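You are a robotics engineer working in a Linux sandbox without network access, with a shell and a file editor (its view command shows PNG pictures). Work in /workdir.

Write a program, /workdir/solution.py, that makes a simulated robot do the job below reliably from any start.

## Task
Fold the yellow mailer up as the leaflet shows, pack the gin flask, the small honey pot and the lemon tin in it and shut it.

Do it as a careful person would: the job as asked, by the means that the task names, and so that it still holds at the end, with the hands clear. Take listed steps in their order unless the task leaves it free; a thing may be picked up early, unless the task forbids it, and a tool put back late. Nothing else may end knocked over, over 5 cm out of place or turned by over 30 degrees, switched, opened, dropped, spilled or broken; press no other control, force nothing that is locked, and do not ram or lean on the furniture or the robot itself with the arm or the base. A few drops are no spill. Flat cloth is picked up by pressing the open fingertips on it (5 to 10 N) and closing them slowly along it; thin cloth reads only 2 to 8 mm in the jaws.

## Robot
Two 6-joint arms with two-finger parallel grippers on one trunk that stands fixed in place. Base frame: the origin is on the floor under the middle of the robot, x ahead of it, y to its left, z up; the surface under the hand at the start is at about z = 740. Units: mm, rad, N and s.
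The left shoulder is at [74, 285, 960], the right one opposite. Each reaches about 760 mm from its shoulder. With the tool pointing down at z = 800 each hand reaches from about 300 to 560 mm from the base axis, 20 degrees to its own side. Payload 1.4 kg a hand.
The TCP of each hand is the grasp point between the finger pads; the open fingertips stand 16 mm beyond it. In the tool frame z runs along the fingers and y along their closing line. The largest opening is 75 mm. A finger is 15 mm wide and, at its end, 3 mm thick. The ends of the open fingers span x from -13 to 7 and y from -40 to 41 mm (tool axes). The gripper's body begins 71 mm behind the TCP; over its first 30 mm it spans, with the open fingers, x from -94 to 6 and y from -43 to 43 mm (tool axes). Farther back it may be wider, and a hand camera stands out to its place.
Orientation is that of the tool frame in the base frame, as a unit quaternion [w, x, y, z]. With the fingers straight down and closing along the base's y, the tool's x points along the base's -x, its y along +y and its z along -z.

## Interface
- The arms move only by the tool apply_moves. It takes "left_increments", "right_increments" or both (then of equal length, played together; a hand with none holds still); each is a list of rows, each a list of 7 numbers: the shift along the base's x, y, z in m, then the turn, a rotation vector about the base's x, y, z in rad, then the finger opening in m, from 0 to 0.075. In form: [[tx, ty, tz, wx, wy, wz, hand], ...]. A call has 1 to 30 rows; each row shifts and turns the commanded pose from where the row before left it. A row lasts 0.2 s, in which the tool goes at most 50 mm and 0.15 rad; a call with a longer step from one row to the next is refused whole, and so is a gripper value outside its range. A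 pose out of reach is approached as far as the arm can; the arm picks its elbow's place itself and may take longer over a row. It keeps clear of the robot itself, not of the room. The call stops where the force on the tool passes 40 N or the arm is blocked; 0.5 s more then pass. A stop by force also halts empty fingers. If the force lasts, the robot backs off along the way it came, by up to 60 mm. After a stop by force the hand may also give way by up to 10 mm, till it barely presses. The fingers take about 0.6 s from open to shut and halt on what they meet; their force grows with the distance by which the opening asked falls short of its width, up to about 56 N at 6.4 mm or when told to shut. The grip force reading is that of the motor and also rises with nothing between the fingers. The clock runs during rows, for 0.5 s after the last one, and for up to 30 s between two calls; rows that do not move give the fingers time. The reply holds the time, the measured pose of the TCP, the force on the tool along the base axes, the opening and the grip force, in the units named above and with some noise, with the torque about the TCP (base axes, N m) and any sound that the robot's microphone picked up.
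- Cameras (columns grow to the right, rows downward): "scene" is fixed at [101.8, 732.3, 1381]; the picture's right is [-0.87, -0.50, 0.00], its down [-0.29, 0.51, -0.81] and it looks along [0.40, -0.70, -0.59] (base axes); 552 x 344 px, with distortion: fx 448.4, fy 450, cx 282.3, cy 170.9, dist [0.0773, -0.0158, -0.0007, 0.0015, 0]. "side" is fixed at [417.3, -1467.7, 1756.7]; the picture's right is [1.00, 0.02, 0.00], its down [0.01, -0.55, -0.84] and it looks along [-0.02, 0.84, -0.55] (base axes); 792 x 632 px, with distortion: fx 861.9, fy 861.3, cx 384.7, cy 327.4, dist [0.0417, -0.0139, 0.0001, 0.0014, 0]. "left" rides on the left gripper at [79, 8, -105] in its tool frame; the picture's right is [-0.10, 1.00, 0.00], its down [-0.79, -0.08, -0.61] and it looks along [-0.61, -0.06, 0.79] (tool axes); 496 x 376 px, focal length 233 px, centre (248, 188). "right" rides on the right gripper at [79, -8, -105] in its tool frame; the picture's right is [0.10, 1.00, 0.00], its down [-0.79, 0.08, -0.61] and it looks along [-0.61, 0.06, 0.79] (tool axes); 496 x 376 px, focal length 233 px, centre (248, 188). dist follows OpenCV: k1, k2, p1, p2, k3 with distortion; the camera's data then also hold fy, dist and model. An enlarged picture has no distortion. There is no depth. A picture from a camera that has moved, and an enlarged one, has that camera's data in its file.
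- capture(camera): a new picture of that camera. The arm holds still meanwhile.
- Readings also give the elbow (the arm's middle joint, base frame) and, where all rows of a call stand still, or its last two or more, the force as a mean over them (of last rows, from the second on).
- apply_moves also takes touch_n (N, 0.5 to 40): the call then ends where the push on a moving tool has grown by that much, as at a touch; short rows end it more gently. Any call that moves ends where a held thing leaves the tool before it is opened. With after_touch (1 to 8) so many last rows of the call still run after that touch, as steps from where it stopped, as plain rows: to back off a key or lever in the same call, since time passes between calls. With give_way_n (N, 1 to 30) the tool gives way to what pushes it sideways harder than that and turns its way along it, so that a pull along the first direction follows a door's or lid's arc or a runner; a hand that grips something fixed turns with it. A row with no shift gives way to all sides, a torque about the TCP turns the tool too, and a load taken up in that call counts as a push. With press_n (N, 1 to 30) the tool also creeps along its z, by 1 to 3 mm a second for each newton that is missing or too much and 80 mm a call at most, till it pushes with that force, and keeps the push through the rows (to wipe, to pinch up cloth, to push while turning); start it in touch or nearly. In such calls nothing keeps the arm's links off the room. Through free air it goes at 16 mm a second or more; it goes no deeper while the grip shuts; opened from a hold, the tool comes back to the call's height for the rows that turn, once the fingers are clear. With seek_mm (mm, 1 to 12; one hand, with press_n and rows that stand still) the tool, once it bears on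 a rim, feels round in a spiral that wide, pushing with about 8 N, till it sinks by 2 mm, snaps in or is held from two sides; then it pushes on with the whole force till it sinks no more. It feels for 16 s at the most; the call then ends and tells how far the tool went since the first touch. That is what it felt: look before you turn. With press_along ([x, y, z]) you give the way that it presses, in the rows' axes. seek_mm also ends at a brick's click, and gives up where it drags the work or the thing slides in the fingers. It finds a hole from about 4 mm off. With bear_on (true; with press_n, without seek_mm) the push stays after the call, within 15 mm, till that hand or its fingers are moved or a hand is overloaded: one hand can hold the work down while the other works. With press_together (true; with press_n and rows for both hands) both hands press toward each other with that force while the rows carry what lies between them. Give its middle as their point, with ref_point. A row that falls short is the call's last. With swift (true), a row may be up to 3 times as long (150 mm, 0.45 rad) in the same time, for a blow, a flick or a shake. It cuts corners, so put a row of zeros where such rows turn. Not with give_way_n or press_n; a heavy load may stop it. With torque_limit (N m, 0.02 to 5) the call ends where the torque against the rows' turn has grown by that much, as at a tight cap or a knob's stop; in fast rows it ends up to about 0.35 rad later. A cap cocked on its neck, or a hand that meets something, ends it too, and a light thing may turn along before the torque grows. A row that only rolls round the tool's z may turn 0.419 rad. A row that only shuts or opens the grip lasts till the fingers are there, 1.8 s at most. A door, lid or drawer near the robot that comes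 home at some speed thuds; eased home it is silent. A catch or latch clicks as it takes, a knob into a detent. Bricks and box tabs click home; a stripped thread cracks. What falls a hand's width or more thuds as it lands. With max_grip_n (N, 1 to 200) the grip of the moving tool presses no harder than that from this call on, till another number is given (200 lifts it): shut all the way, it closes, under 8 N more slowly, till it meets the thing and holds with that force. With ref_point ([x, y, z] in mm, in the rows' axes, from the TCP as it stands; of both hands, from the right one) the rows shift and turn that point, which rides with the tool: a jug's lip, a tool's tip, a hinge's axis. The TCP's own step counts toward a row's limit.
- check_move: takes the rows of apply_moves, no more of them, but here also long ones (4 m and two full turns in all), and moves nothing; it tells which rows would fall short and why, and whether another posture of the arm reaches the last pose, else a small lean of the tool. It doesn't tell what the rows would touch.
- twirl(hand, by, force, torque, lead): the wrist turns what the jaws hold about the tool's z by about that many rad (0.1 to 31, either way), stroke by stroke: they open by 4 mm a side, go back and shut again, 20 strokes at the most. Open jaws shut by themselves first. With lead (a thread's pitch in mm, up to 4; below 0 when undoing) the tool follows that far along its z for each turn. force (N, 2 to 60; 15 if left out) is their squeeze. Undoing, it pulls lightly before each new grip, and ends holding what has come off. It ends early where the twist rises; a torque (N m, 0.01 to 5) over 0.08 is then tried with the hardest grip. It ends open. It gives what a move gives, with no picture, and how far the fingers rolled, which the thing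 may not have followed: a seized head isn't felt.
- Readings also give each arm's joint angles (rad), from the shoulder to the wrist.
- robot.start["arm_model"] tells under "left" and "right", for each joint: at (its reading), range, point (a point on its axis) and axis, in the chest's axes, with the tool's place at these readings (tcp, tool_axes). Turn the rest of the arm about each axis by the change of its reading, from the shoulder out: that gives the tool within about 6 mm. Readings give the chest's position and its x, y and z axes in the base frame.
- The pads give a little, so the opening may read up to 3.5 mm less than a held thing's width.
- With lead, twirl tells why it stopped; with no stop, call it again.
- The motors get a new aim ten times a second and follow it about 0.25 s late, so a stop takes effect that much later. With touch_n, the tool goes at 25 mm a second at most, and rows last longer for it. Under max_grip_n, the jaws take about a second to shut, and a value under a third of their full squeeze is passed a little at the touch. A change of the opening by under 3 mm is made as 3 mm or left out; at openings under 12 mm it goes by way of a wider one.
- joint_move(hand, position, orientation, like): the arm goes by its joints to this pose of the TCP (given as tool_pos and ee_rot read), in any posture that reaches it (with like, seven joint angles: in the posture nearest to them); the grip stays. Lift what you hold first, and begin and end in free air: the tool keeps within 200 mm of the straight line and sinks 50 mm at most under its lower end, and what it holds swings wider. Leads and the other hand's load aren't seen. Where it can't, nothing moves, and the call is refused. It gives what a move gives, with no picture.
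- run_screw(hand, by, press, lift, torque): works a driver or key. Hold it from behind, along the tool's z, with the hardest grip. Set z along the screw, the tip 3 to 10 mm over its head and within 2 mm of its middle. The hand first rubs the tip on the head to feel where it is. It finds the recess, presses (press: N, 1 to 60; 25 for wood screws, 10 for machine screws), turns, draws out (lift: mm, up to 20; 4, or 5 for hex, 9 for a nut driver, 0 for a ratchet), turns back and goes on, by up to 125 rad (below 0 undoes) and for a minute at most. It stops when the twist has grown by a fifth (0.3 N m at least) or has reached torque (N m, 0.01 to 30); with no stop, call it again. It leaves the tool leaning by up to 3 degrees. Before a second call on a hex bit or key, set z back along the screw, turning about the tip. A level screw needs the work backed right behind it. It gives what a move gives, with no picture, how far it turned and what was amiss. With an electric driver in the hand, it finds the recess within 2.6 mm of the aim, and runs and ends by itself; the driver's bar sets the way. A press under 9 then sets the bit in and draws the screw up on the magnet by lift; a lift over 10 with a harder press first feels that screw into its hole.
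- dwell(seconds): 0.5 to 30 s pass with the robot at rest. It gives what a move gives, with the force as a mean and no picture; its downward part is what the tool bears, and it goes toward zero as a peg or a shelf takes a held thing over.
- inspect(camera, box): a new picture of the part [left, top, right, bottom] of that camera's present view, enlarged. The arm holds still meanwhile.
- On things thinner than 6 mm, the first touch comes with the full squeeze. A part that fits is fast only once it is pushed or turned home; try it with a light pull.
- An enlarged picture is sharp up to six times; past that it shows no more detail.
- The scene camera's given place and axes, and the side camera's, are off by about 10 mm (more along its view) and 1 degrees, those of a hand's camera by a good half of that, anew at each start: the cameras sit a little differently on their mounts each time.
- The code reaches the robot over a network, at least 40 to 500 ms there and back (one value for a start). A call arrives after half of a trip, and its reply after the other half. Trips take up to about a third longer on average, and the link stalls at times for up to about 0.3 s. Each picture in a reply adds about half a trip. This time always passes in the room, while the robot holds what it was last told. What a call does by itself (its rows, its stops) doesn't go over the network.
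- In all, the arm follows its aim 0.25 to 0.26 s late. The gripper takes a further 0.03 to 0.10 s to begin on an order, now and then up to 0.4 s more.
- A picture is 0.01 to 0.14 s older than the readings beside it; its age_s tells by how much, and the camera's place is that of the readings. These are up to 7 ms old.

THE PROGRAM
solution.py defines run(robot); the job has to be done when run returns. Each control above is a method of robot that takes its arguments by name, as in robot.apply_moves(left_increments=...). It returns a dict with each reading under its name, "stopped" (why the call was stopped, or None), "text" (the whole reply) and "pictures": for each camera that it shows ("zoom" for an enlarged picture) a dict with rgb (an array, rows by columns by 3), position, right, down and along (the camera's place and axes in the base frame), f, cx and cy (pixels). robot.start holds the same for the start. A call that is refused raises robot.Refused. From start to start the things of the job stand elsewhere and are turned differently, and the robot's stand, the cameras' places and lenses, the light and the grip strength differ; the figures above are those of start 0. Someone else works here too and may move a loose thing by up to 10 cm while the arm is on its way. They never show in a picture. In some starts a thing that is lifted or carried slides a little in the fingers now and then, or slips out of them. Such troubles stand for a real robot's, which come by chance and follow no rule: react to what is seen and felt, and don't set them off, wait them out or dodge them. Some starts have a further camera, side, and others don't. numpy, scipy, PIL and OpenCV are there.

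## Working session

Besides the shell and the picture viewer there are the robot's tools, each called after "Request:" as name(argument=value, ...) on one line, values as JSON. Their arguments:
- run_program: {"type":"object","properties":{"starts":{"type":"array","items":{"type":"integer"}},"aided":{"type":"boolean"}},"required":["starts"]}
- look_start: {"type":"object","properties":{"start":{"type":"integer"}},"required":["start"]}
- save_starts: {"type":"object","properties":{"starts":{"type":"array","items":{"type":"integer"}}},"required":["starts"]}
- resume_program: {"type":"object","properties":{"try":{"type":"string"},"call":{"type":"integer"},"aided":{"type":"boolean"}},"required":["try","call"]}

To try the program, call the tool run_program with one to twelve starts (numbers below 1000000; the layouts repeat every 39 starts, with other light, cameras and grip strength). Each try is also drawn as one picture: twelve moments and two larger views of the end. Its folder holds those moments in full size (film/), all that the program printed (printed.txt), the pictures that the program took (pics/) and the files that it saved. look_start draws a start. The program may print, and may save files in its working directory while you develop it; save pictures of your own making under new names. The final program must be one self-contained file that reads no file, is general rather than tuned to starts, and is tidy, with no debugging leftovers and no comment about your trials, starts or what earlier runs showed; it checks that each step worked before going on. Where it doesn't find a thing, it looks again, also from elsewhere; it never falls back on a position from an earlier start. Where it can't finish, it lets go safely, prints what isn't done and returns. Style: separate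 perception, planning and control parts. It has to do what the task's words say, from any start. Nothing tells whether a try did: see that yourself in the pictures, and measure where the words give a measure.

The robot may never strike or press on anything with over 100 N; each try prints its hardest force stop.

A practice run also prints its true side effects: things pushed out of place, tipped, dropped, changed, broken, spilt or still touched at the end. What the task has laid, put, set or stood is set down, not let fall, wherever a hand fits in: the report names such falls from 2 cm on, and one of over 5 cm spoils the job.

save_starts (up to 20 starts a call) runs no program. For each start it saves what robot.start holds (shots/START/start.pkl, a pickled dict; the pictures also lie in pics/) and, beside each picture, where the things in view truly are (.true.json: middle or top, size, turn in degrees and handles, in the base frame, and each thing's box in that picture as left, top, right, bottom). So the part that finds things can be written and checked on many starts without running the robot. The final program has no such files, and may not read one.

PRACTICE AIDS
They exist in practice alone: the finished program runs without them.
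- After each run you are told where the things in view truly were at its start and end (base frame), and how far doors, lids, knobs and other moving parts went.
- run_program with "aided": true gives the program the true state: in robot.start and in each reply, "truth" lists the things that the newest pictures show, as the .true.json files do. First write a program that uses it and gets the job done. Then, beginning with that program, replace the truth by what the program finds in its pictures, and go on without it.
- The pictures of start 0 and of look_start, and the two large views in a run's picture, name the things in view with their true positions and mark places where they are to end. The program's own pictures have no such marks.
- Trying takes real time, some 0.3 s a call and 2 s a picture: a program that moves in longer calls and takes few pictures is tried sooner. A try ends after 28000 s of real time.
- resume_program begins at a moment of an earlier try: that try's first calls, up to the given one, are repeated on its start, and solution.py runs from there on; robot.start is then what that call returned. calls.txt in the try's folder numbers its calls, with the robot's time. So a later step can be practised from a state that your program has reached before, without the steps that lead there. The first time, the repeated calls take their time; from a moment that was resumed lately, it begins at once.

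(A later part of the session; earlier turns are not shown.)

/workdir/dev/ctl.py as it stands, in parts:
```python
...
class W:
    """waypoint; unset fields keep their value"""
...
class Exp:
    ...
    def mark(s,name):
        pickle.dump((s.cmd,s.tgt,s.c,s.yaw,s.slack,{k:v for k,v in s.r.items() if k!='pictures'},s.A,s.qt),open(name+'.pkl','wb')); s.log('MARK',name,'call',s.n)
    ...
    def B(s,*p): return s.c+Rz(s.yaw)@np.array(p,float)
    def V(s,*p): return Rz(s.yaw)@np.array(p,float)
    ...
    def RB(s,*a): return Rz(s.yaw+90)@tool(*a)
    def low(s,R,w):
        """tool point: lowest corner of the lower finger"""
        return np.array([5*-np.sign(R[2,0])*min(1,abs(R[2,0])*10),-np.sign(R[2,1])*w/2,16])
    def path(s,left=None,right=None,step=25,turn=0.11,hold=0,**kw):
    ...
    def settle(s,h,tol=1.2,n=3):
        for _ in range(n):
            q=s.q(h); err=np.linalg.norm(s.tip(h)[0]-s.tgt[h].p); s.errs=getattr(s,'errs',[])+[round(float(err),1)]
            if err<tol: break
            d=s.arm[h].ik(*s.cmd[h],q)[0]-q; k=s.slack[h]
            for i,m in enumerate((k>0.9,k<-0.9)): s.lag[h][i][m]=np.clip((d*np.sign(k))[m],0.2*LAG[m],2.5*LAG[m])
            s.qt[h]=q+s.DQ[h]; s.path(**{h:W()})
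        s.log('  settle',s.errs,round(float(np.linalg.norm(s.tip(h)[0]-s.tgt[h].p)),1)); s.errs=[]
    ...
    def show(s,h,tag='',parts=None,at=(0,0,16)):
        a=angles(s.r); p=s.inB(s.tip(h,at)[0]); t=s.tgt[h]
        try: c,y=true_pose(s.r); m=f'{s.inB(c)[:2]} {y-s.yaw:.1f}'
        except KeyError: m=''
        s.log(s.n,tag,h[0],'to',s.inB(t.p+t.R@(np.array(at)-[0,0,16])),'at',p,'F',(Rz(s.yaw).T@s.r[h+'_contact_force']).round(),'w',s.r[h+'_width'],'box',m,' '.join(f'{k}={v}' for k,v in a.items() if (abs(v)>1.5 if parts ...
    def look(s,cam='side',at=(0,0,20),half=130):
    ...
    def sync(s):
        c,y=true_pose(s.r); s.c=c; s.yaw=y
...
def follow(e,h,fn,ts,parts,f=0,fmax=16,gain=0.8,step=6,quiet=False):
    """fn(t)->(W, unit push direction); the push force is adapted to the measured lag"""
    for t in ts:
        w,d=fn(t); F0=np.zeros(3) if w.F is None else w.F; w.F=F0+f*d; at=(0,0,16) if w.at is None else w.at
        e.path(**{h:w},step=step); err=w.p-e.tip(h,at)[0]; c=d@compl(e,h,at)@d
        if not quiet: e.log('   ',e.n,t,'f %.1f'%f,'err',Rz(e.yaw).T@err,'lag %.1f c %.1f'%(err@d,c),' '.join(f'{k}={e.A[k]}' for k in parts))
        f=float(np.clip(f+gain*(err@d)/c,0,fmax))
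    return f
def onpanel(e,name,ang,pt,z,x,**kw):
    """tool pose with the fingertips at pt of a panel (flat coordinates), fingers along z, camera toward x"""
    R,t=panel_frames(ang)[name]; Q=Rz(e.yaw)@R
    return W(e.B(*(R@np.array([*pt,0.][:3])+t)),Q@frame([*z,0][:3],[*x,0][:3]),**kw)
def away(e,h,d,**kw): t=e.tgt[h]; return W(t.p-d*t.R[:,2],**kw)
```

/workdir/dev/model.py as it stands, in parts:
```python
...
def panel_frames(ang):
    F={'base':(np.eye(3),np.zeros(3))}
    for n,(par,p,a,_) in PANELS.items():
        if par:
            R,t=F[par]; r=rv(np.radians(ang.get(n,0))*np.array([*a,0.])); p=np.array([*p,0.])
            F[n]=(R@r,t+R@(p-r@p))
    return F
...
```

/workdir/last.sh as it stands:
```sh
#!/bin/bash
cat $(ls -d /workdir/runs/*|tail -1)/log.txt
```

```bash
cd /workdir; ./last.sh
```

```text
  settle [2.1, 6.2, 3.2] 1.9
5 plant r to [219.   0.  -1.] at [220.2  -5.2  -2.4] F [0. 1. 7.] w 36.1 box [0. 0.] 0.0 inR=0.8 topR=0.9 outR=-0.0
6 push r to [213.   0.  -1.] at [212.9  -4.5  -2.2] F [ 8. -0.  8.] w 36.6 box [0. 0.] 0.0 inR=0.8 topR=0.9 outR=-0.0
    8 3 f 0.0 err [3.4 4.1 2. ] lag 1.8 c 2.0 outR=-0.0 topR=2.1 inR=1.7
    9 8 f 0.7 err [3.4 4.  0.6] lag 0.1 c 2.1 outR=0.0 topR=5.2 inR=4.8
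    10 14 f 0.8 err [3.2 3.7 1.5] lag 0.7 c 2.3 outR=0.4 topR=7.4 inR=6.9
    11 22 f 1.0 err [3.3 3.6 1.2] lag -0.1 c 2.7 outR=1.1 topR=10.6 inR=10.1
    12 32 f 1.0 err [1.7 3.4 3. ] lag 1.7 c 3.2 outR=1.5 topR=14.3 inR=13.8
    13 44 f 1.4 err [3.6 2.9 2.2] lag -0.9 c 4.0 outR=-0.0 topR=30.9 inR=14.3
    14 56 f 1.2 err [7.3 3.5 5.1] lag -3.2 c 4.6 outR=2.4 topR=44.5 inR=12.7
    15 68 f 0.6 err [3.7 3.7 8.8] lag -0.1 c 5.0 outR=2.4 topR=52.2 inR=11.9
17 off r to [194.    0.   60.3] at [194.4  -1.2  61.1] F [ 0. -4. -2.] w 36.1 box [0. 0.] 0.0 inR=-0.2 topR=24.1 outR=-0.0
MARK scooped call 17
    19 31.900000000000002 f 0.5 err [ 2.  -0.3 -0.4] lag -1.4 c 3.8 outR=-0.0 topR=28.3 inR=1.7
    20 41.900000000000006 f 0.2 err [0.1 0.6 2.4] lag 1.7 c 4.3 outR=-0.0 topR=33.2 inR=3.5
    21 62 f 0.5 err [-1.2  0.4 -0.5] lag 0.8 c 5.2 outR=1.5 topR=46.3 inR=8.1
    22 75 f 0.7 err [-1.6 -0.2 -0.1] lag 1.5 c 5.1 outR=2.5 topR=53.7 inR=10.1
    23 90 f 0.9 err [-3.8 -0.1  1. ] lag 3.8 c 4.7 outR=2.5 topR=65.0 inR=10.4
    24 105 f 1.5 err [-0.2  0.4 -0.8] lag 0.4 c 4.1 outR=2.4 topR=85.6 inR=10.2
    25 120 f 1.6 err [1.4 0.5 0.8] lag -1.6 c 3.5 outR=0.1 topR=105.6 inR=10.2
    26 135 f 1.2 err [ 0.9  0.6 -0. ] lag -0.7 c 2.9 outR=-0.0 topR=120.9 inR=10.2
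    27 150 f 1.1 err [ 1.4  0.5 -0.4] lag -0.3 c 2.4 outR=-0.0 topR=137.0 inR=10.2
    28 165 f 0.9 err [1.4 1.3 0.5] lag -0.9 c 2.0 outR=-0.0 topR=154.9 inR=9.6
    29 175 f 0.6 err [ 1.   1.3 -3.7] lag 3.6 c 2.0 outR=-0.0 topR=156.6 inR=13.8
    30 183 f 2.0 err [ 0.9  1.5 -4.2] lag 4.2 c 2.2 outR=-0.0 topR=154.2 inR=25.7
30  r to [109.   -0.   -0.9] at [108.1  -1.5   3.3] F [ 1. -4.  6.] w 43.9 box [0. 0.] 0.1 inR=25.7 outR=-0.0 topR=154.2
32 back r to [168.4   0.   44. ] at [165.   -2.6  42.6] F [-1.  2. -0.] w 44.2 box [0. 0.] 0.1 inR=9.9 topR=86.8 outR=-0.0
33 off r to [175.   0.  90.] at [172.2  -0.7  89.9] F [-0. -1. -2.] w 44.2 box [0. 0.] 0.1 inR=9.9 topR=86.8 outR=-0.0
MARK end call 34
```

View /workdir/v/a.png

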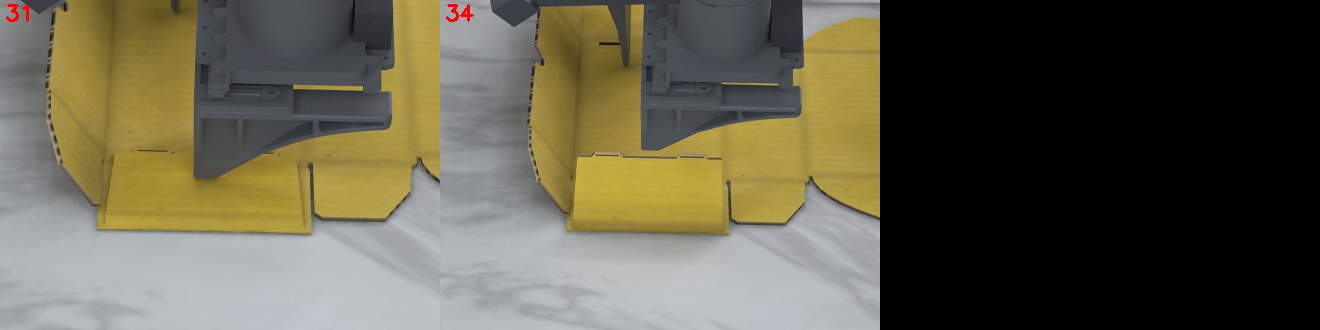

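```bash
cd /workdir
cat > solution.py <<'E'
import sys; sys.path.insert(0,'/workdir/dev')
from ctl import *
@guard
def run(robot):
    e=Exp(robot,'050_start0/end'); B=e.B; V=e.V; e.sync(); P=['front','feR']
    def G(f,a,d=0,**kw): return onpanel(e,'feR',{'front':f,'feR':a},(120,-86-d),(0,1),(-1,0),**kw)
    f=e.A['front']
    e.path(right=[W(B(160,-40,120),F=(0,0,0)),G(f,0,70,w=26),G(f,0,35),G(f,0)],step=20); e.path(right=W(w=0),hold=3); e.show('right','pinch',P)
    for a0,a1 in((0,45),(45,90),(90,130),(130,160)):
        e.path(right=[G(f+10*x/160,x) for x in np.linspace(a0,a1,5)]); e.show('right',a1,P)
    e.path(right=[G(f,x) for x in np.linspace(160,85,6)]); e.path(right=W(w=20),hold=2); e.path(right=G(f,85,50)); e.show('right','off',P); e.sync()
    e.look('side',(90,-20,30),100); e.mark('ear')
    P=['outR','topR','inR','front','feR']; w=75; a=np.array([0,e.low(e.RB(0,0,10),w)[1],16])
    def arc(t,r,roll,off=2.5,w=75):
        t=np.radians(t); u=np.array([np.cos(t),0,np.sin(t)]); d=np.array([-u[2],0,u[0]])
        return W(B(*([93.3,5,0]+u*r-d*off)),e.RB(0,0,roll),w,at=a*[1,w/75,1]),V(*d)
    e.path(right=[W(B(150,0,110)),W(B(175,5,60),e.RB(0,0,45),75,at=a),W(B(168,5,4),at=a)]); e.settle('right')
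    e.path(right=[W(B(168,5,1),at=a,F=V(0,0,-2))]); e.path(right=[W(B(154,5,1),at=a,F=V(-4,0,-1))],step=4); e.show('right','wedge',P,a)
    def fn(t):
        x,d=arc(t,58,45); x.F=V(-np.cos(np.radians(t)),0,-np.sin(np.radians(t)))*3; return x,d
    f=follow(e,'right',fn,(5,10,18,28),P,1,step=3)
    f=follow(e,'right',lambda t:arc(t,np.interp(t,[35,60],[54,44]),np.interp(t,[40,80],[45,25])),(40,50,60,70,80,90),P,f)
    e.look('side',(90,0,30),90); e.look('scene',(90,0,30),90); e.look('right',half=130); e.mark('up')
E
```

```text
(no output)
```

Request:
resume_program(try="050_start0", call=132, aided=true)

```text
start 0: the program ran to its end; ended at 188 s after 5 calls; force stops 0; side effects: kit box is still touched; kit box right front ear is still touched; kit box back is still touched; picture: runs/051_start0/film.png
truly, at the start (base frame, mm): yellow mailer middle [398.0, -63.0, 741.0], turned -98.0 degrees; gin flask middle [425.0, 259.0, 751.0], turned 180.0 degrees; yellow mailer inside top [402.0, -63.0, 743.0], turned -98.0 degrees; small honey pot middle [303.0, -439.0, 756.0], turned 156.0 degrees; lemon tin middle [421.0, -387.0, 749.0], turned 136.0 degrees; yellow mailer left front ear middle [334.0, 62.0, 741.0], turned to -0.0 degrees (shut 90.0, open 0.0); yellow mailer front wall middle [317.0, -50.0, 741.0], turned to 0.0 degrees (shut 90.0, open 0.0); yellow mailer left outer wall middle [416.0, 59.0, 741.0], turned to -0.0 degrees (shut 90.0, open 0.0); yellow mailer left wall top middle [421.0, 91.0, 741.0], turned to 0.0 degrees (shut 90.0, open 0.0); yellow mailer right inner wall middle [371.0, -247.0, 741.0], turned to 0.0 degrees (shut 90.0, open 0.0); yellow mailer right wall top middle [376.0, -216.0, 741.0],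 turned to 0.0 degrees (shut 90.0, open 0.0); yellow mailer right front ear middle [301.0, -163.0, 741.0], turned to -0.0 degrees (shut 90.0, open 0.0); yellow mailer right outer wall middle [381.0, -184.0, 741.0], turned to -0.0 degrees (shut 90.0, open 0.0); yellow mailer left inner wall middle [426.0, 122.0, 741.0], turned to 0.0 degrees (shut 90.0, open 0.0); yellow mailer left back ear middle [496.0, 38.0, 741.0], turned to 0.0 degrees (shut 90.0, open 0.0); yellow mailer right back ear middle [463.0, -187.0, 741.0], turned to 0.0 degrees (shut 90.0, open 0.0)
truly, at the end (base frame, mm): yellow mailer middle [417.0, -70.0, 741.0], turned -90.0 degrees; gin flask middle [425.0, 259.0, 751.0], turned 180.0 degrees; yellow mailer inside top [421.0, -70.0, 743.0], turned -90.0 degrees; small honey pot middle [303.0, -439.0, 756.0], turned 156.0 degrees; lemon tin middle [421.0, -387.0, 749.0], turned 136.0 degrees; yellow mailer right front ear middle [369.0, -145.0, 774.0], turned to 129.2 degrees (shut 90.0, open 0.0); yellow mailer left outer wall middle [416.0, 53.0, 742.0], turned to 0.5 degrees (shut 90.0, open 0.0); yellow mailer front wall middle [351.0, -70.0, 768.0], turned to 66.3 degrees (shut 90.0, open 0.0); yellow mailer back wall middle [500.0, -69.0, 741.0], turned to 0.0 degrees (shut 90.0, open 0.0); yellow mailer left back ear middle [498.0, 44.0, 742.0], turned to 1.3 degrees (shut 90.0, open 0.0); yellow mailer right outer wall middle [417.0, -192.0, 741.0], turned to -0.0 degrees (shut 90.0, open 0.0); yellow mailer right inner wall middle [417.0, -218.0, 777.0], turned to 9.9 degrees (shut 90.0, open 0.0); yellow mailer left front ear middle [352.0, 44.0, 767.0], turned to 0.6 degrees (shut 90.0, open 0.0); yellow mailer left wall top middle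 [416.0, 85.0, 742.0], turned to -0.0 degrees (shut 90.0, open 0.0); yellow mailer right wall top middle [417.0, -221.0, 745.0], turned to 86.8 degrees (shut 90.0, open 0.0); yellow mailer left inner wall middle [416.0, 117.0, 742.0], turned to -0.0 degrees (shut 90.0, open 0.0)
truly, parts that move: yellow mailer left front ear turns from 90 (shut) to 0 (open) degrees: -0 at the start, -0 to 0.6 on the way, 0.6 at the end; yellow mailer front wall turns from 90 (shut) to 0 (open) degrees: 0 at the start, 0 to 66.3 on the way, 66.3 at the end; yellow mailer left outer wall turns from 90 (shut) to 0 (open) degrees: -0 at the start, -0 to 0.6 on the way, 0.5 at the end; yellow mailer left wall top turns from 90 (shut) to 0 (open) degrees: 0 at the start, 0 to 0 on the way, -0 at the end; yellow mailer right inner wall turns from 90 (shut) to 0 (open) degrees: 0 at the start, -0.2 to 25.7 on the way, 9.9 at the end; yellow mailer right wall top turns from 90 (shut) to 0 (open) degrees: 0 at the start, 0 to 156.6 on the way, 86.8 at the end; yellow mailer right front ear turns from 90 (shut) to 0 (open) degrees: -0 at the start, -0 to 129.2 on the way, 129.2 at the end; yellow mailer right outer wall turns from 90 (shut) to 0 (open) degrees: -0 at the start, -0 to 2.5 on the way, -0 at the end
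ERR arms too close
```

```bash
cd /workdir; ./last.sh
```

```text
2 pinch r to [120.  -70.6  27.4] at [118.3 -72.9  25.5] F [-0. -3.  3.] w 2.1 box [0. 0.] 0.0 feR=0.1 front=58.8
3 45 r to [111.2 -50.6  38.2] at [109.4 -54.8  35.3] F [ 3. -6.  2.] w 2.1 box [0. 0.] 0.0 feR=44.3 front=61.6
4 90 r to [ 90.  -40.8  41.8] at [ 90.3 -45.1  39.7] F [ 5. -5.  1.] w 2.1 box [0. 0.] 0.0 feR=89.0 front=63.8
GAP 6
5 130 r to [ 70.7 -45.4  38.4] at [ 72.8 -47.8  37.6] F [ 4. -5.  1.] w 2.1 box [0. 0.] 0.0 feR=129.0 front=66.3
GAP -6
```

View /workdir/v/a.png

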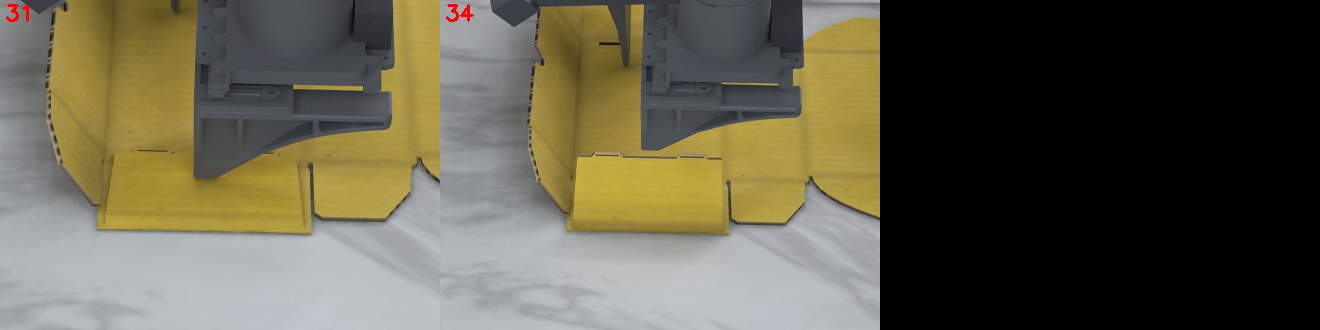

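```bash
cd /workdir; sed -i 's/,(90,130),(130,160)):/,(90,130)):/; s/np.linspace(160,85,6)/np.linspace(130,66,6)/; s/G(f,85,50)/G(f,66,50)/' solution.py
```

```text
(no output)
```

Request:
resume_program(try="050_start0", call=132, aided=true)

```text
start 0: the program ran to its end; ended at 215 s after 28 calls; force stops 0; side effects: kit box is still touched; kit box back is still touched; picture: runs/052_start0/film.png
truly, at the start (base frame, mm): yellow mailer middle [398.0, -63.0, 741.0], turned -98.0 degrees; gin flask middle [425.0, 259.0, 751.0], turned 180.0 degrees; yellow mailer inside top [402.0, -63.0, 743.0], turned -98.0 degrees; small honey pot middle [303.0, -439.0, 756.0], turned 156.0 degrees; lemon tin middle [421.0, -387.0, 749.0], turned 136.0 degrees; yellow mailer left front ear middle [334.0, 62.0, 741.0], turned to -0.0 degrees (shut 90.0, open 0.0); yellow mailer front wall middle [317.0, -50.0, 741.0], turned to 0.0 degrees (shut 90.0, open 0.0); yellow mailer left outer wall middle [416.0, 59.0, 741.0], turned to -0.0 degrees (shut 90.0, open 0.0); yellow mailer left wall top middle [421.0, 91.0, 741.0], turned to 0.0 degrees (shut 90.0, open 0.0); yellow mailer right inner wall middle [371.0, -247.0, 741.0], turned to 0.0 degrees (shut 90.0, open 0.0); yellow mailer right wall top middle [376.0, -216.0, 741.0], turned to 0.0 degrees (shut 90.0, open 0.0); yellow mailer right front ear middle [301.0, -163.0, 741.0], turned to -0.0 degrees (shut 90.0, open 0.0); yellow mailer right outer wall middle [381.0, -184.0, 741.0], turned to -0.0 degrees (shut 90.0, open 0.0); yellow mailer left inner wall middle [426.0, 122.0, 741.0], turned to 0.0 degrees (shut 90.0, open 0.0); yellow mailer left back ear middle [496.0, 38.0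, 741.0], turned to 0.0 degrees (shut 90.0, open 0.0); yellow mailer right back ear middle [463.0, -187.0, 741.0], turned to 0.0 degrees (shut 90.0, open 0.0)
truly, at the end (base frame, mm): yellow mailer middle [417.0, -70.0, 741.0], turned -90.0 degrees; gin flask middle [425.0, 259.0, 751.0], turned 180.0 degrees; yellow mailer inside top [421.0, -70.0, 743.0], turned -90.0 degrees; small honey pot middle [303.0, -439.0, 756.0], turned 156.0 degrees; lemon tin middle [421.0, -387.0, 749.0], turned 136.0 degrees; yellow mailer left outer wall middle [416.0, 53.0, 742.0], turned to 0.5 degrees (shut 90.0, open 0.0); yellow mailer right front ear middle [367.0, -169.0, 776.0], turned to 66.9 degrees (shut 90.0, open 0.0); yellow mailer back wall middle [500.0, -69.0, 741.0], turned to 0.0 degrees (shut 90.0, open 0.0); yellow mailer left back ear middle [498.0, 44.0, 742.0], turned to 1.2 degrees (shut 90.0, open 0.0); yellow mailer right inner wall middle [417.0, -217.0, 778.0], turned to 9.6 degrees (shut 90.0, open 0.0); yellow mailer right outer wall middle [417.0, -192.0, 742.0], turned to 1.1 degrees (shut 90.0, open 0.0); yellow mailer left wall top middle [416.0, 85.0, 742.0], turned to -0.0 degrees (shut 90.0, open 0.0); yellow mailer front wall middle [347.0, -70.0, 766.0], turned to 57.9 degrees (shut 90.0, open 0.0); yellow mailer left front ear middle [348.0, 44.0, 765.0], turned to 0.6 degrees (shut 90.0, open 0.0); yellow mailer right wall top middle [417.0, -221.0, 746.0], turned to 86.8 degrees (shut 90.0, open 0.0); yellow mailer right back ear middle [499.0, -183.0, 742.0], turned to 0.0 degrees (shut 90.0, open 0.0)
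truly, parts that move: yellow mailer left front ear turns from 90 (shut) to 0 (open) degrees: -0 at the start, -0 to 0.6 on the way, 0.6 at the end; yellow mailer front wall turns from 90 (shut) to 0 (open) degrees: 0 at the start, 0 to 66.3 on the way, 57.9 at the end; yellow mailer left outer wall turns from 90 (shut) to 0 (open) degrees: -0 at the start, -0 to 0.5 on the way, 0.5 at the end; yellow mailer left wall top turns from 90 (shut) to 0 (open) degrees: 0 at the start, 0 to 0 on the way, -0 at the end; yellow mailer right inner wall turns from 90 (shut) to 0 (open) degrees: 0 at the start, 0 to 12.3 on the way, 9.6 at the end; yellow mailer right wall top turns from 90 (shut) to 0 (open) degrees: 0 at the start, 0 to 124.9 on the way, 86.8 at the end; yellow mailer right front ear turns from 90 (shut) to 0 (open) degrees: -0 at the start, -0 to 128.8 on the way, 66.9 at the end; yellow mailer right outer wall turns from 90 (shut) to 0 (open) degrees: -0 at the start, -0 to 6 on the way, 1.1 at the end
```

```bash
cd /workdir; ./last.sh | tail -n +6
```

```text
GAP 10
8 off r to [102.2 -73.   84.3] at [ 99.8 -73.9  84.3] F [-1.  4. -0.] w 20.0 box [0. 0.] 0.0 feR=66.7 front=58.2
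MARK ear call 9
  settle [4.1, 4.6, 2.6] 1.3
15 wedge r to [154.   5.   1.] at [148.9   2.1   0.8] F [ 4.  2. -0.] w 74.8 box [0. 0.] 0.0 inR=9.9 topR=86.8 outR=-0.0 feR=66.7 front=58.2
    16 5 f 1.0 err [2.6 2.6 0.8] lag 0.6 c 3.3 outR=0.6 topR=86.8 inR=9.9 front=58.2 feR=66.7
    17 10 f 1.1 err [2.9 3.1 0.2] lag -0.4 c 3.6 outR=6.0 topR=86.8 inR=9.9 front=58.2 feR=66.7
    18 18 f 1.1 err [ 7.   2.  -0.6] lag -2.7 c 4.1 outR=0.6 topR=107.1 inR=9.9 front=58.2 feR=66.7
    19 28 f 0.5 err [6.9 2.  0.8] lag -2.6 c 4.7 outR=2.7 topR=106.2 inR=9.9 front=58.2 feR=66.7
    20 40 f 0.1 err [ 1.2  0.1 -0. ] lag -0.8 c 5.2 outR=3.4 topR=108.0 inR=10.4 front=58.2 feR=66.6
    21 50 f 0.0 err [-2.1  0.   2.3] lag 3.1 c 5.3 outR=3.0 topR=113.3 inR=11.3 front=58.2 feR=66.7
    22 60 f 0.5 err [-1.5  0.9  0.5] lag 1.5 c 5.4 outR=3.4 topR=119.7 inR=11.7 front=58.1 feR=74.2
    23 70 f 0.7 err [ 0.9  0.4 -0.2] lag -0.9 c 5.4 outR=4.1 topR=123.0 inR=12.2 front=58.0 feR=78.4
    24 80 f 0.6 err [ 0.4  0.1 -1.1] lag -0.6 c 5.4 outR=3.6 topR=124.9 inR=12.3 front=57.9 feR=79.8
    25 90 f 0.5 err [ 1.7 -0.7 -2.1] lag -1.7 c 5.1 outR=1.1 topR=87.6 inR=9.6 front=57.9 feR=66.9
MARK up call 28
```

View /workdir/v/a.png

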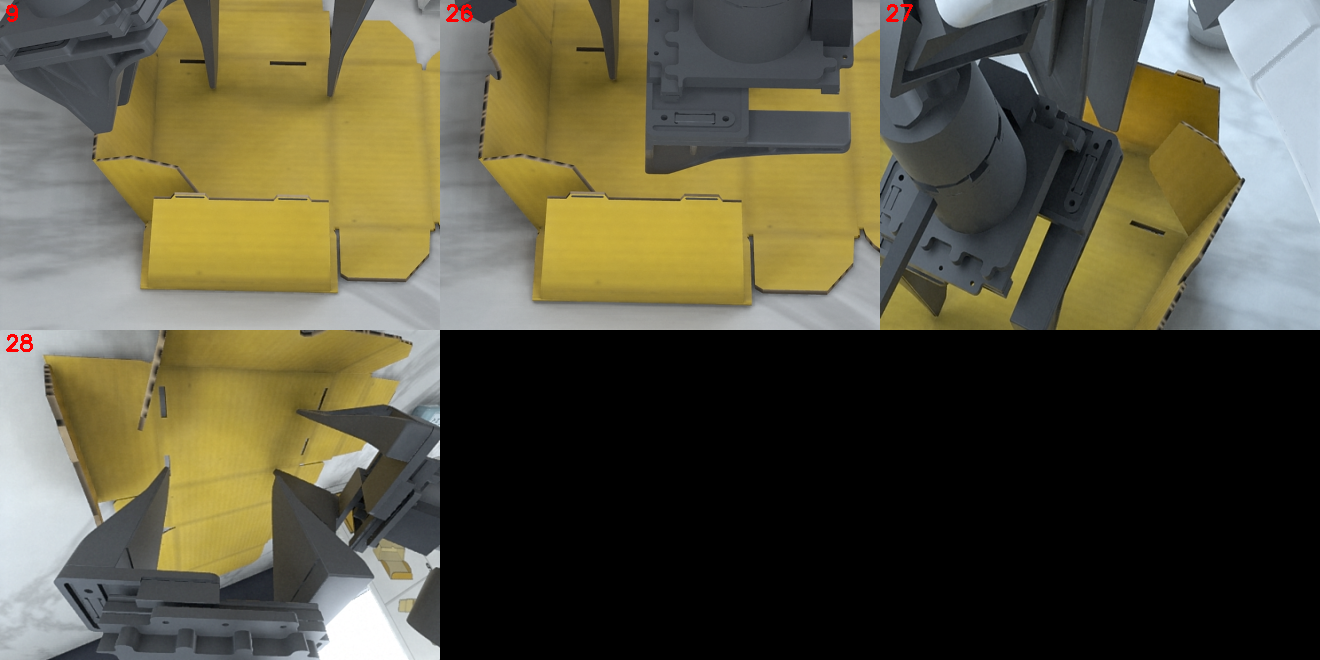

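```bash
cd /workdir; cat >> dev/ctl.py <<'E'
def keys(K,n):
    """rows interpolated between key rows, n[i] steps each"""
    K=np.array(K,float); n=[n]*(len(K)-1) if np.isscalar(n) else n
    return [tuple(np.round(a+(b-a)*f,1).tolist()) for a,b,m in zip(K,K[1:],n) for f in np.arange(1,m+1)/m]
def face(e,name,ang,pt,R,w,finger,off=1.5):
    """fingertip (finger=+-1 along tool y) on the outside of a panel; returns W and the push direction"""
    Q,t=panel_frames(ang)[name]; a=np.array([0,finger*(w/2+1),16])
    return W(e.B(*(Q@np.array([*pt,-off])+t)),R,w,at=a),e.V(*Q[:,2])
E
cat > solution.py <<'E'
import sys; sys.path.insert(0,'/workdir/dev')
from ctl import *
@guard
def run(robot):
    e=Exp(robot,'050_start0/scooped'); B=e.B; V=e.V; e.sync(); P=['front','feR']
    def G(f,a,d=0,**kw): return onpanel(e,'feR',{'front':f,'feR':a},(120,-86-d),(0,1),(-1,0),**kw)
    f=e.A['front']
    e.path(right=[W(B(160,-40,120),F=(0,0,0)),G(f,0,70,w=26),G(f,0,35),G(f,0)],step=20); e.path(right=W(w=0),hold=3)
    e.path(right=[G(f+10*x/160,x) for x in np.linspace(0,130,14)])
    e.path(right=[G(f,x) for x in np.linspace(130,66,6)]); e.path(right=W(w=20),hold=2); e.path(right=G(f,66,50)); e.show('right','off',P); e.sync(); e.mark('ear')
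    P=['outR','topR','inR','front','feR']
    def fn(k,finger=-1): al,be,ga,x,roll,w=k; return face(e,'inR',{'outR':al,'topR':be,'inR':ga},(x,0),e.RB(0,0,roll),w,finger)
    e.path(right=[W(B(170,-20,110)),fn((0,20,0,240,42,44))[0],fn((0,12,0,225,42,44))[0]]); e.settle('right'); e.path(right=fn((0,14,0,199,42,44))[0],step=8)
    f=follow(e,'right',fn,keys([(0,14,0,199,42,44),(10,36,3,197,42,44),(45,38,4,194,35,44),(90,40,4,194,25,44),(92,75,15,194,15,44),(92,75,60,194,5,44)],[2,3,3,3,3]),P,0.3)
    e.look('side',(90,0,30),90); e.look('scene',(90,0,30),90); e.mark('over')
    e.path(right=[fn(k)[0] for k in keys([(92,75,60,194,5,44),(85,60,20,194,15,44),(42,35,15,194,35,44)],4)]+[W(F=(0,0,0))],step=15)
    e.path(right=away(e,'right',50)); e.show('right','off',P); e.look('side',(90,0,30),90); e.mark('end')
E
```

```text
(no output)
```

Request:
resume_program(try="050_start0", call=115, aided=true)

```text
start 0: the program ran to its end; ended at 205 s after 30 calls; force stops 0; side effects: kit box is still touched; kit box back is still touched; picture: runs/053_start0/film.png
truly, at the start (base frame, mm): yellow mailer middle [398.0, -63.0, 741.0], turned -98.0 degrees; gin flask middle [425.0, 259.0, 751.0], turned 180.0 degrees; yellow mailer inside top [402.0, -63.0, 743.0], turned -98.0 degrees; small honey pot middle [303.0, -439.0, 756.0], turned 156.0 degrees; lemon tin middle [421.0, -387.0, 749.0], turned 136.0 degrees; yellow mailer left front ear middle [334.0, 62.0, 741.0], turned to -0.0 degrees (shut 90.0, open 0.0); yellow mailer front wall middle [317.0, -50.0, 741.0], turned to 0.0 degrees (shut 90.0, open 0.0); yellow mailer left outer wall middle [416.0, 59.0, 741.0], turned to -0.0 degrees (shut 90.0, open 0.0); yellow mailer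 left wall top middle [421.0, 91.0, 741.0], turned to 0.0 degrees (shut 90.0, open 0.0); yellow mailer right inner wall middle [371.0, -247.0, 741.0], turned to 0.0 degrees (shut 90.0, open 0.0); yellow mailer right wall top middle [376.0, -216.0, 741.0], turned to 0.0 degrees (shut 90.0, open 0.0); yellow mailer right front ear middle [301.0, -163.0, 741.0], turned to -0.0 degrees (shut 90.0, open 0.0); yellow mailer right outer wall middle [381.0, -184.0, 741.0], turned to -0.0 degrees (shut 90.0, open 0.0); yellow mailer left inner wall middle [426.0, 122.0, 741.0], turned to 0.0 degrees (shut 90.0, open 0.0); yellow mailer left back ear middle [496.0, 38.0, 741.0], turned to 0.0 degrees (shut 90.0, open 0.0); yellow mailer right back ear middle [463.0, -187.0, 741.0], turned to 0.0 degrees (shut 90.0, open 0.0)
truly, at the end (base frame, mm): yellow mailer middle [417.0, -70.0, 741.0], turned -90.0 degrees; gin flask middle [425.0, 259.0, 751.0], turned 180.0 degrees; yellow mailer inside top [421.0, -70.0, 743.0], turned -90.0 degrees; small honey pot middle [303.0, -439.0, 756.0], turned 156.0 degrees; lemon tin middle [421.0, -387.0, 749.0], turned 136.0 degrees; yellow mailer left outer wall middle [416.0, 53.0, 742.0], turned to 0.5 degrees (shut 90.0, open 0.0); yellow mailer right inner wall middle [417.0, -188.0, 815.0], turned to 45.8 degrees (shut 90.0, open 0.0); yellow mailer back wall middle [500.0, -69.0, 741.0], turned to 0.0 degrees (shut 90.0, open 0.0); yellow mailer left back ear middle [498.0, 44.0, 742.0], turned to 1.3 degrees (shut 90.0, open 0.0); yellow mailer left wall top middle [416.0, 85.0, 742.0], turned to -0.0 degrees (shut 90.0, open 0.0); yellow mailer front wall middle [347.0, -70.0, 766.0], turned to 57.1 degrees (shut 90.0, open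 0.0); yellow mailer left front ear middle [347.0, 44.0, 765.0], turned to 0.6 degrees (shut 90.0, open 0.0); yellow mailer right wall top middle [417.0, -203.0, 788.0], turned to 28.9 degrees (shut 90.0, open 0.0); yellow mailer left inner wall middle [416.0, 117.0, 742.0], turned to -0.0 degrees (shut 90.0, open 0.0); yellow mailer right outer wall middle [417.0, -183.0, 763.0], turned to 47.8 degrees (shut 90.0, open 0.0); yellow mailer right front ear middle [367.0, -169.0, 777.0], turned to 66.9 degrees (shut 90.0, open 0.0)
truly, parts that move: yellow mailer left front ear turns from 90 (shut) to 0 (open) degrees: -0 at the start, -0 to 0.6 on the way, 0.6 at the end; yellow mailer front wall turns from 90 (shut) to 0 (open) degrees: 0 at the start, 0 to 66.6 on the way, 57.1 at the end; yellow mailer left outer wall turns from 90 (shut) to 0 (open) degrees: -0 at the start, -0 to 0.6 on the way, 0.5 at the end; yellow mailer left wall top turns from 90 (shut) to 0 (open) degrees: 0 at the start, 0 to 0 on the way, -0 at the end; yellow mailer right inner wall turns from 90 (shut) to 0 (open) degrees: 0 at the start, -0.2 to 90 on the way, 45.8 at the end; yellow mailer right wall top turns from 90 (shut) to 0 (open) degrees: 0 at the start, 0 to 57.8 on the way, 28.9 at the end; yellow mailer right front ear turns from 90 (shut) to 0 (open) degrees: -0 at the start, -0.1 to 129.3 on the way, 66.9 at the end; yellow mailer right outer wall turns from 90 (shut) to 0 (open) degrees: -0 at the start, -0 to 86.7 on the way, 47.8 at the end
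```

```bash
cd /workdir; ./last.sh
```

```text
GAP 6
GAP 10
6 off r to [102.2 -73.   84.3] at [100.9 -74.7  84.6] F [ 0.  5. -0.] w 20.0 box [0. 0.] 0.0 feR=66.4 front=58.3
MARK ear call 6
  settle [3.0, 4.9, 1.5] 1.0
    12 (5.0, 25.0, 1.5, 198.0, 42.0, 44.0) f 0.3 err [1.4 0.1 0.7] lag -0.1 c 4.7 outR=3.4 topR=30.7 inR=2.6 front=58.3 feR=66.4
    13 (10.0, 36.0, 3.0, 197.0, 42.0, 44.0) f 0.3 err [-0.   0.1  0.4] lag 0.3 c 5.2 outR=9.6 topR=34.3 inR=3.8 front=58.3 feR=66.4
    14 (21.7, 36.7, 3.3, 196.0, 39.7, 44.0) f 0.3 err [-1.5 -0.2  2.1] lag 2.3 c 5.2 outR=17.4 topR=38.8 inR=5.1 front=58.3 feR=66.4
    15 (33.3, 37.3, 3.7, 195.0, 37.3, 44.0) f 0.7 err [-0.8 -1.2  1.2] lag 1.1 c 5.0 outR=27.6 topR=42.2 inR=6.3 front=58.3 feR=66.4
    16 (45.0, 38.0, 4.0, 194.0, 35.0, 44.0) f 0.8 err [-0.5 -1.3  0. ] lag 0.5 c 4.5 outR=38.3 topR=44.8 inR=7.2 front=58.3 feR=66.4
    17 (60.0, 38.7, 4.0, 194.0, 31.7, 44.0) f 0.9 err [-0.6 -0.8 -1.3] lag 0.9 c 3.8 outR=52.2 topR=46.3 inR=7.7 front=58.3 feR=66.4
    18 (75.0, 39.3, 4.0, 194.0, 28.3, 44.0) f 1.1 err [ 0.2 -0.3 -3.6] lag 1.5 c 3.0 outR=67.4 topR=45.4 inR=7.7 front=55.7 feR=75.0
    19 (90.0, 40.0, 4.0, 194.0, 25.0, 44.0) f 1.5 err [ 3.  -0.4 -0.1] lag -2.1 c 2.4 outR=80.7 topR=51.2 inR=9.5 front=55.6 feR=83.7
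    20 (90.7, 51.7, 7.7, 194.0, 21.7, 44.0) f 0.8 err [ 2.9 -0.4 -0.8] lag -0.7 c 2.1 outR=83.1 topR=57.8 inR=11.9 front=55.6 feR=86.8
    21 (91.3, 63.3, 11.3, 194.0, 18.3, 44.0) f 0.6 err [ 3.3 -0.5 -4.1] lag 3.1 c 2.2 outR=86.1 topR=54.5 inR=22.3 front=55.6 feR=90.3
GAP 10
    22 (92.0, 75.0, 15.0, 194.0, 15.0, 44.0) f 1.7 err [ 2.4 -0.2 -1.7] lag 1.8 c 2.6 outR=86.7 topR=48.2 inR=47.2 front=55.7 feR=90.2
GAP 1
    23 (92.0, 75.0, 30.0, 194.0, 11.7, 44.0) f 2.3 err [ 1.  -0.2 -1.6] lag 1.8 c 3.3 outR=86.2 topR=39.4 inR=69.9 front=55.9 feR=88.0
GAP -1
    24 (92.0, 75.0, 45.0, 194.0, 8.3, 44.0) f 2.7 err [ 0.2 -0.9 -5.1] lag 4.4 c 4.0 outR=85.9 topR=35.1 inR=82.1 front=56.2 feR=86.9
GAP 1
    25 (92.0, 75.0, 60.0, 194.0, 5.0, 44.0) f 3.6 err [ 3.3 -1.2 -9.2] lag 8.7 c 4.8 outR=86.5 topR=32.1 inR=89.5 front=56.5 feR=87.2
MARK over call 27
GAP 0
29 off r to [148.    0.  135.5] at [146.8  -0.6 135.3] F [-1. -3. -2.] w 43.9 box [0. 0.] 0.2 inR=45.8 front=57.1 topR=28.9 outR=47.8 feR=66.9
MARK end call 30
```

View /workdir/v/a.png

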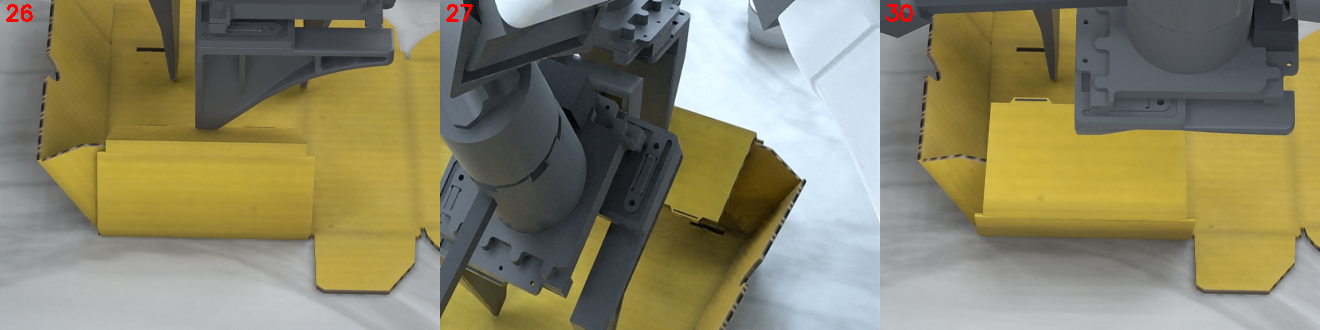

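```bash
cd /workdir
cat > solution.py <<'E'
import sys; sys.path.insert(0,'/workdir/dev')
from ctl import *
@guard
def run(robot):
    e=Exp(robot,'053_start0/end'); B=e.B; V=e.V; e.sync()
    P=['outR','topR','inR','front','feR']
    def fn(k,finger=1): al,be,ga,x,roll,w=k; return face(e,'inR',{'outR':al,'topR':be,'inR':ga},(x,0),e.RB(0,0,roll),w,finger)
    e.path(right=[W(B(170,0,130)),fn((35,25,40,192,15,50))[0]]); e.settle('right')
    f=follow(e,'right',fn,keys([(35,25,40,192,15,50),(55,33,46,190,15,50),(87,45,50,190,8,50),(88,40,90,190,0,40),(90,55,110,190,0,24)],[1,3,3,3]),P,0.3,fmax=6)
    e.look('side',(90,0,30),90); e.mark('near')
    t=e.tgt['right']
    for w in (18,12,6,0):
        e.path(right=W(B(90,0,30),e.RB(0,0,0),w,F=(0,0,0)),hold=2); e.show('right',w,P)
    e.look('scene',(90,0,30),70); e.look('right',at=(0,0,16),half=70); e.mark('pinch')
    for F in (5,10,15,20):
        e.path(right=W(F=V(0,0,-F))); e.show('right',F,P)
    e.path(right=W(F=(0,0,0))); e.path(right=W(w=22),hold=3); e.show('right','open',P); e.look('side',(90,0,30),90); e.mark('end')
E
tail -1 runs/053_start0/calls.txt
```

```text
145 204.9 s inspect
```

Request:
resume_program(try="053_start0", call=145, aided=true)

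```text
start 0: the program ran to its end; ended at 235 s after 28 calls; force stops 0; side effects: kit box is still touched; kit box back is still touched; kit box right side is still touched; kit box right roll is still touched; kit box right inner is still touched; picture: runs/054_start0/film.png
truly, at the start (base frame, mm): yellow mailer middle [398.0, -63.0, 741.0], turned -98.0 degrees; gin flask middle [425.0, 259.0, 751.0], turned 180.0 degrees; yellow mailer inside top [402.0, -63.0, 743.0], turned -98.0 degrees; small honey pot middle [303.0, -439.0, 756.0], turned 156.0 degrees; lemon tin middle [421.0, -387.0, 749.0], turned 136.0 degrees; yellow mailer left front ear middle [334.0, 62.0, 741.0], turned to -0.0 degrees (shut 90.0, open 0.0); yellow mailer front wall middle [317.0, -50.0, 741.0], turned to 0.0 degrees (shut 90.0, open 0.0); yellow mailer left outer wall middle [416.0, 59.0, 741.0], turned to -0.0 degrees (shut 90.0, open 0.0); yellow mailer left wall top middle [421.0, 91.0, 741.0], turned to 0.0 degrees (shut 90.0, open 0.0); yellow mailer right inner wall middle [371.0, -247.0, 741.0], turned to 0.0 degrees (shut 90.0, open 0.0); yellow mailer right wall top middle [376.0, -216.0, 741.0], turned to 0.0 degrees (shut 90.0, open 0.0); yellow mailer right front ear middle [301.0, -163.0, 741.0], turned to -0.0 degrees (shut 90.0, open 0.0); yellow mailer right outer wall middle [381.0, -184.0, 741.0], turned to -0.0 degrees (shut 90.0, open 0.0); yellow mailer left inner wall middle [426.0, 122.0, 741.0], turned to 0.0 degrees (shut 90.0, open 0.0); yellow mailer left back ear middle [496.0, 38.0, 741.0], turned to 0.0 degrees (shut 90.0, open 0.0); yellow mailer right back ear middle [463.0, -187.0, 741.0], turned to 0.0 degrees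 (shut 90.0, open 0.0)
truly, at the end (base frame, mm): yellow mailer middle [417.0, -70.0, 741.0], turned -90.0 degrees; gin flask middle [425.0, 259.0, 751.0], turned 180.0 degrees; yellow mailer inside top [421.0, -70.0, 743.0], turned -90.0 degrees; small honey pot middle [303.0, -439.0, 756.0], turned 156.0 degrees; lemon tin middle [421.0, -387.0, 749.0], turned 136.0 degrees; yellow mailer right wall top middle [417.0, -169.0, 802.0], turned to 30.2 degrees (shut 90.0, open 0.0); yellow mailer right inner wall middle [417.0, -141.0, 794.0], turned to 89.0 degrees (shut 90.0, open 0.0); yellow mailer right outer wall middle [417.0, -167.0, 770.0], turned to 83.1 degrees (shut 90.0, open 0.0); yellow mailer right front ear middle [370.0, -162.0, 777.0], turned to 85.6 degrees (shut 90.0, open 0.0); yellow mailer left outer wall middle [416.0, 53.0, 742.0], turned to 0.4 degrees (shut 90.0, open 0.0); yellow mailer back wall middle [500.0, -69.0, 741.0], turned to 0.0 degrees (shut 90.0, open 0.0); yellow mailer left back ear middle [498.0, 44.0, 742.0], turned to 1.2 degrees (shut 90.0, open 0.0); yellow mailer left wall top middle [416.0, 85.0, 742.0], turned to -0.0 degrees (shut 90.0, open 0.0); yellow mailer front wall middle [349.0, -70.0, 766.0], turned to 60.4 degrees (shut 90.0, open 0.0); yellow mailer left front ear middle [349.0, 44.0, 766.0], turned to 0.5 degrees (shut 90.0, open 0.0); yellow mailer right back ear middle [499.0, -183.0, 742.0], turned to 0.0 degrees (shut 90.0, open 0.0)
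truly, parts that move: yellow mailer left front ear turns from 90 (shut) to 0 (open) degrees: -0 at the start, -0 to 0.6 on the way, 0.5 at the end; yellow mailer front wall turns from 90 (shut) to 0 (open) degrees: 0 at the start, 0 to 66.6 on the way, 60.4 at the end; yellow mailer left outer wall turns from 90 (shut) to 0 (open) degrees: -0 at the start, -0 to 0.5 on the way, 0.4 at the end; yellow mailer left wall top turns from 90 (shut) to 0 (open) degrees: 0 at the start, 0 to 0 on the way, -0 at the end; yellow mailer right inner wall turns from 90 (shut) to 0 (open) degrees: 0 at the start, -0.2 to 118.7 on the way, 89 at the end; yellow mailer right wall top turns from 90 (shut) to 0 (open) degrees: 0 at the start, 0 to 57.8 on the way, 30.2 at the end; yellow mailer right front ear turns from 90 (shut) to 0 (open) degrees: -0 at the start, -0.1 to 129.3 on the way, 85.6 at the end; yellow mailer right outer wall turns from 90 (shut) to 0 (open) degrees: -0 at the start, -0 to 90 on the way, 83.1 at the end
```

```bash
cd /workdir; ./last.sh
```

```text
  settle [2.4, 3.0, 1.4] 2.7
    5 (55.0, 33.0, 46.0, 190.0, 15.0, 50.0) f 0.3 err [ 1.9 -0.6 -2.3] lag 0.3 c 2.3 outR=55.2 topR=29.4 inR=47.4 front=57.0 feR=66.9
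    6 (65.7, 37.0, 47.3, 190.0, 12.7, 50.0) f 0.4 err [-0.8 -0.1 -2.4] lag 2.5 c 2.0 outR=62.1 topR=32.1 inR=50.9 front=55.8 feR=71.4
    7 (76.3, 41.0, 48.7, 190.0, 10.3, 50.0) f 1.4 err [-0.4  1.5 -0.3] lag 0.4 c 2.2 outR=68.7 topR=36.6 inR=58.3 front=55.5 feR=75.8
    8 (87.0, 45.0, 50.0, 190.0, 8.0, 50.0) f 1.5 err [-2.8  1.4 -0.3] lag 0.2 c 2.8 outR=75.7 topR=39.6 inR=63.2 front=55.3 feR=81.4
    9 (87.3, 43.3, 63.3, 190.0, 5.3, 46.7) f 1.6 err [-1.   1.4 -4. ] lag 3.7 c 3.3 outR=78.2 topR=34.7 inR=69.5 front=55.3 feR=83.8
    10 (87.7, 41.7, 76.7, 190.0, 2.7, 43.3) f 2.5 err [ 0.7  1.2 -8.5] lag 8.0 c 3.9 outR=79.0 topR=30.6 inR=75.7 front=55.6 feR=83.9
    11 (88.0, 40.0, 90.0, 190.0, 0.0, 40.0) f 4.1 err [  0.1   1.  -11.8] lag 9.3 c 4.5 outR=79.5 topR=24.0 inR=85.6 front=55.9 feR=83.2
    12 (88.7, 45.0, 96.7, 190.0, 0.0, 34.7) f 5.8 err [ -2.1   1.  -15.9] lag 8.5 c 5.1 outR=80.6 topR=21.9 inR=90.2 front=56.4 feR=83.5
    13 (89.3, 50.0, 103.3, 190.0, 0.0, 29.3) f 6.0 err [ -2.3   1.1 -20.1] lag 7.2 c 5.6 outR=81.7 topR=21.1 inR=92.6 front=56.8 feR=84.4
    14 (90.0, 55.0, 110.0, 190.0, 0.0, 24.0) f 6.0 err [ -1.5   1.  -23.5] lag 4.6 c 5.7 outR=82.6 topR=20.3 inR=95.2 front=57.2 feR=84.9
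MARK near call 15
16 18 r to [90. -0. 30.] at [88.7 -1.3 55.7] F [ 3. -4. 12.] w 19.1 box [0. 0.] 0.0 topR=17.4 inR=102.5 outR=85.5 feR=86.8 front=57.9
17 12 r to [90. -0. 30.] at [88.2 -1.3 55.9] F [ 0. -3. 13.] w 13.1 box [0. 0.] 0.0 topR=26.9 inR=103.1 outR=88.5 feR=89.1 front=58.8
18 6 r to [90. -0. 30.] at [88.1 -1.3 55.9] F [ 2. -3. 13.] w 10.8 box [0. 0.] 0.0 topR=22.6 inR=111.4 outR=89.6 feR=89.9 front=59.1
19 0 r to [90. -0. 30.] at [88.3 -1.3 55.9] F [ 2. -2. 14.] w 9.9 box [0. 0.] 0.0 topR=21.0 inR=115.0 outR=89.7 feR=89.9 front=59.5
MARK pinch call 21
22 5 r to [90. -0. 30.] at [88.6 -1.5 55.5] F [ 2. -2. 18.] w 9.7 box [0. 0.] 0.0 topR=20.6 inR=116.3 outR=89.8 feR=89.9 front=59.8
23 10 r to [90. -0. 30.] at [88.9 -1.7 54.7] F [ 2. -4. 21.] w 9.4 box [0. 0.] 0.0 topR=20.3 inR=117.0 outR=89.8 feR=89.9 front=60.0
24 15 r to [90. -0. 30.] at [89.7 -1.8 54.7] F [ 2. -4. 26.] w 9.4 box [0. 0.] 0.0 topR=20.1 inR=117.6 outR=89.9 feR=90.0 front=60.1
25 20 r to [90. -0. 30.] at [91.2 -4.2 50.4] F [ 1. -1. 31.] w 9.2 box [0. 0.] 0.0 topR=19.8 inR=118.1 outR=89.9 feR=90.0 front=60.3
27 open r to [90. -0. 30.] at [89.2 -1.3 55.3] F [ 0.  2. 14.] w 22.5 box [0. 0.] 0.0 topR=30.2 inR=89.0 outR=83.1 feR=85.6 front=60.4
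MARK end call 28
```

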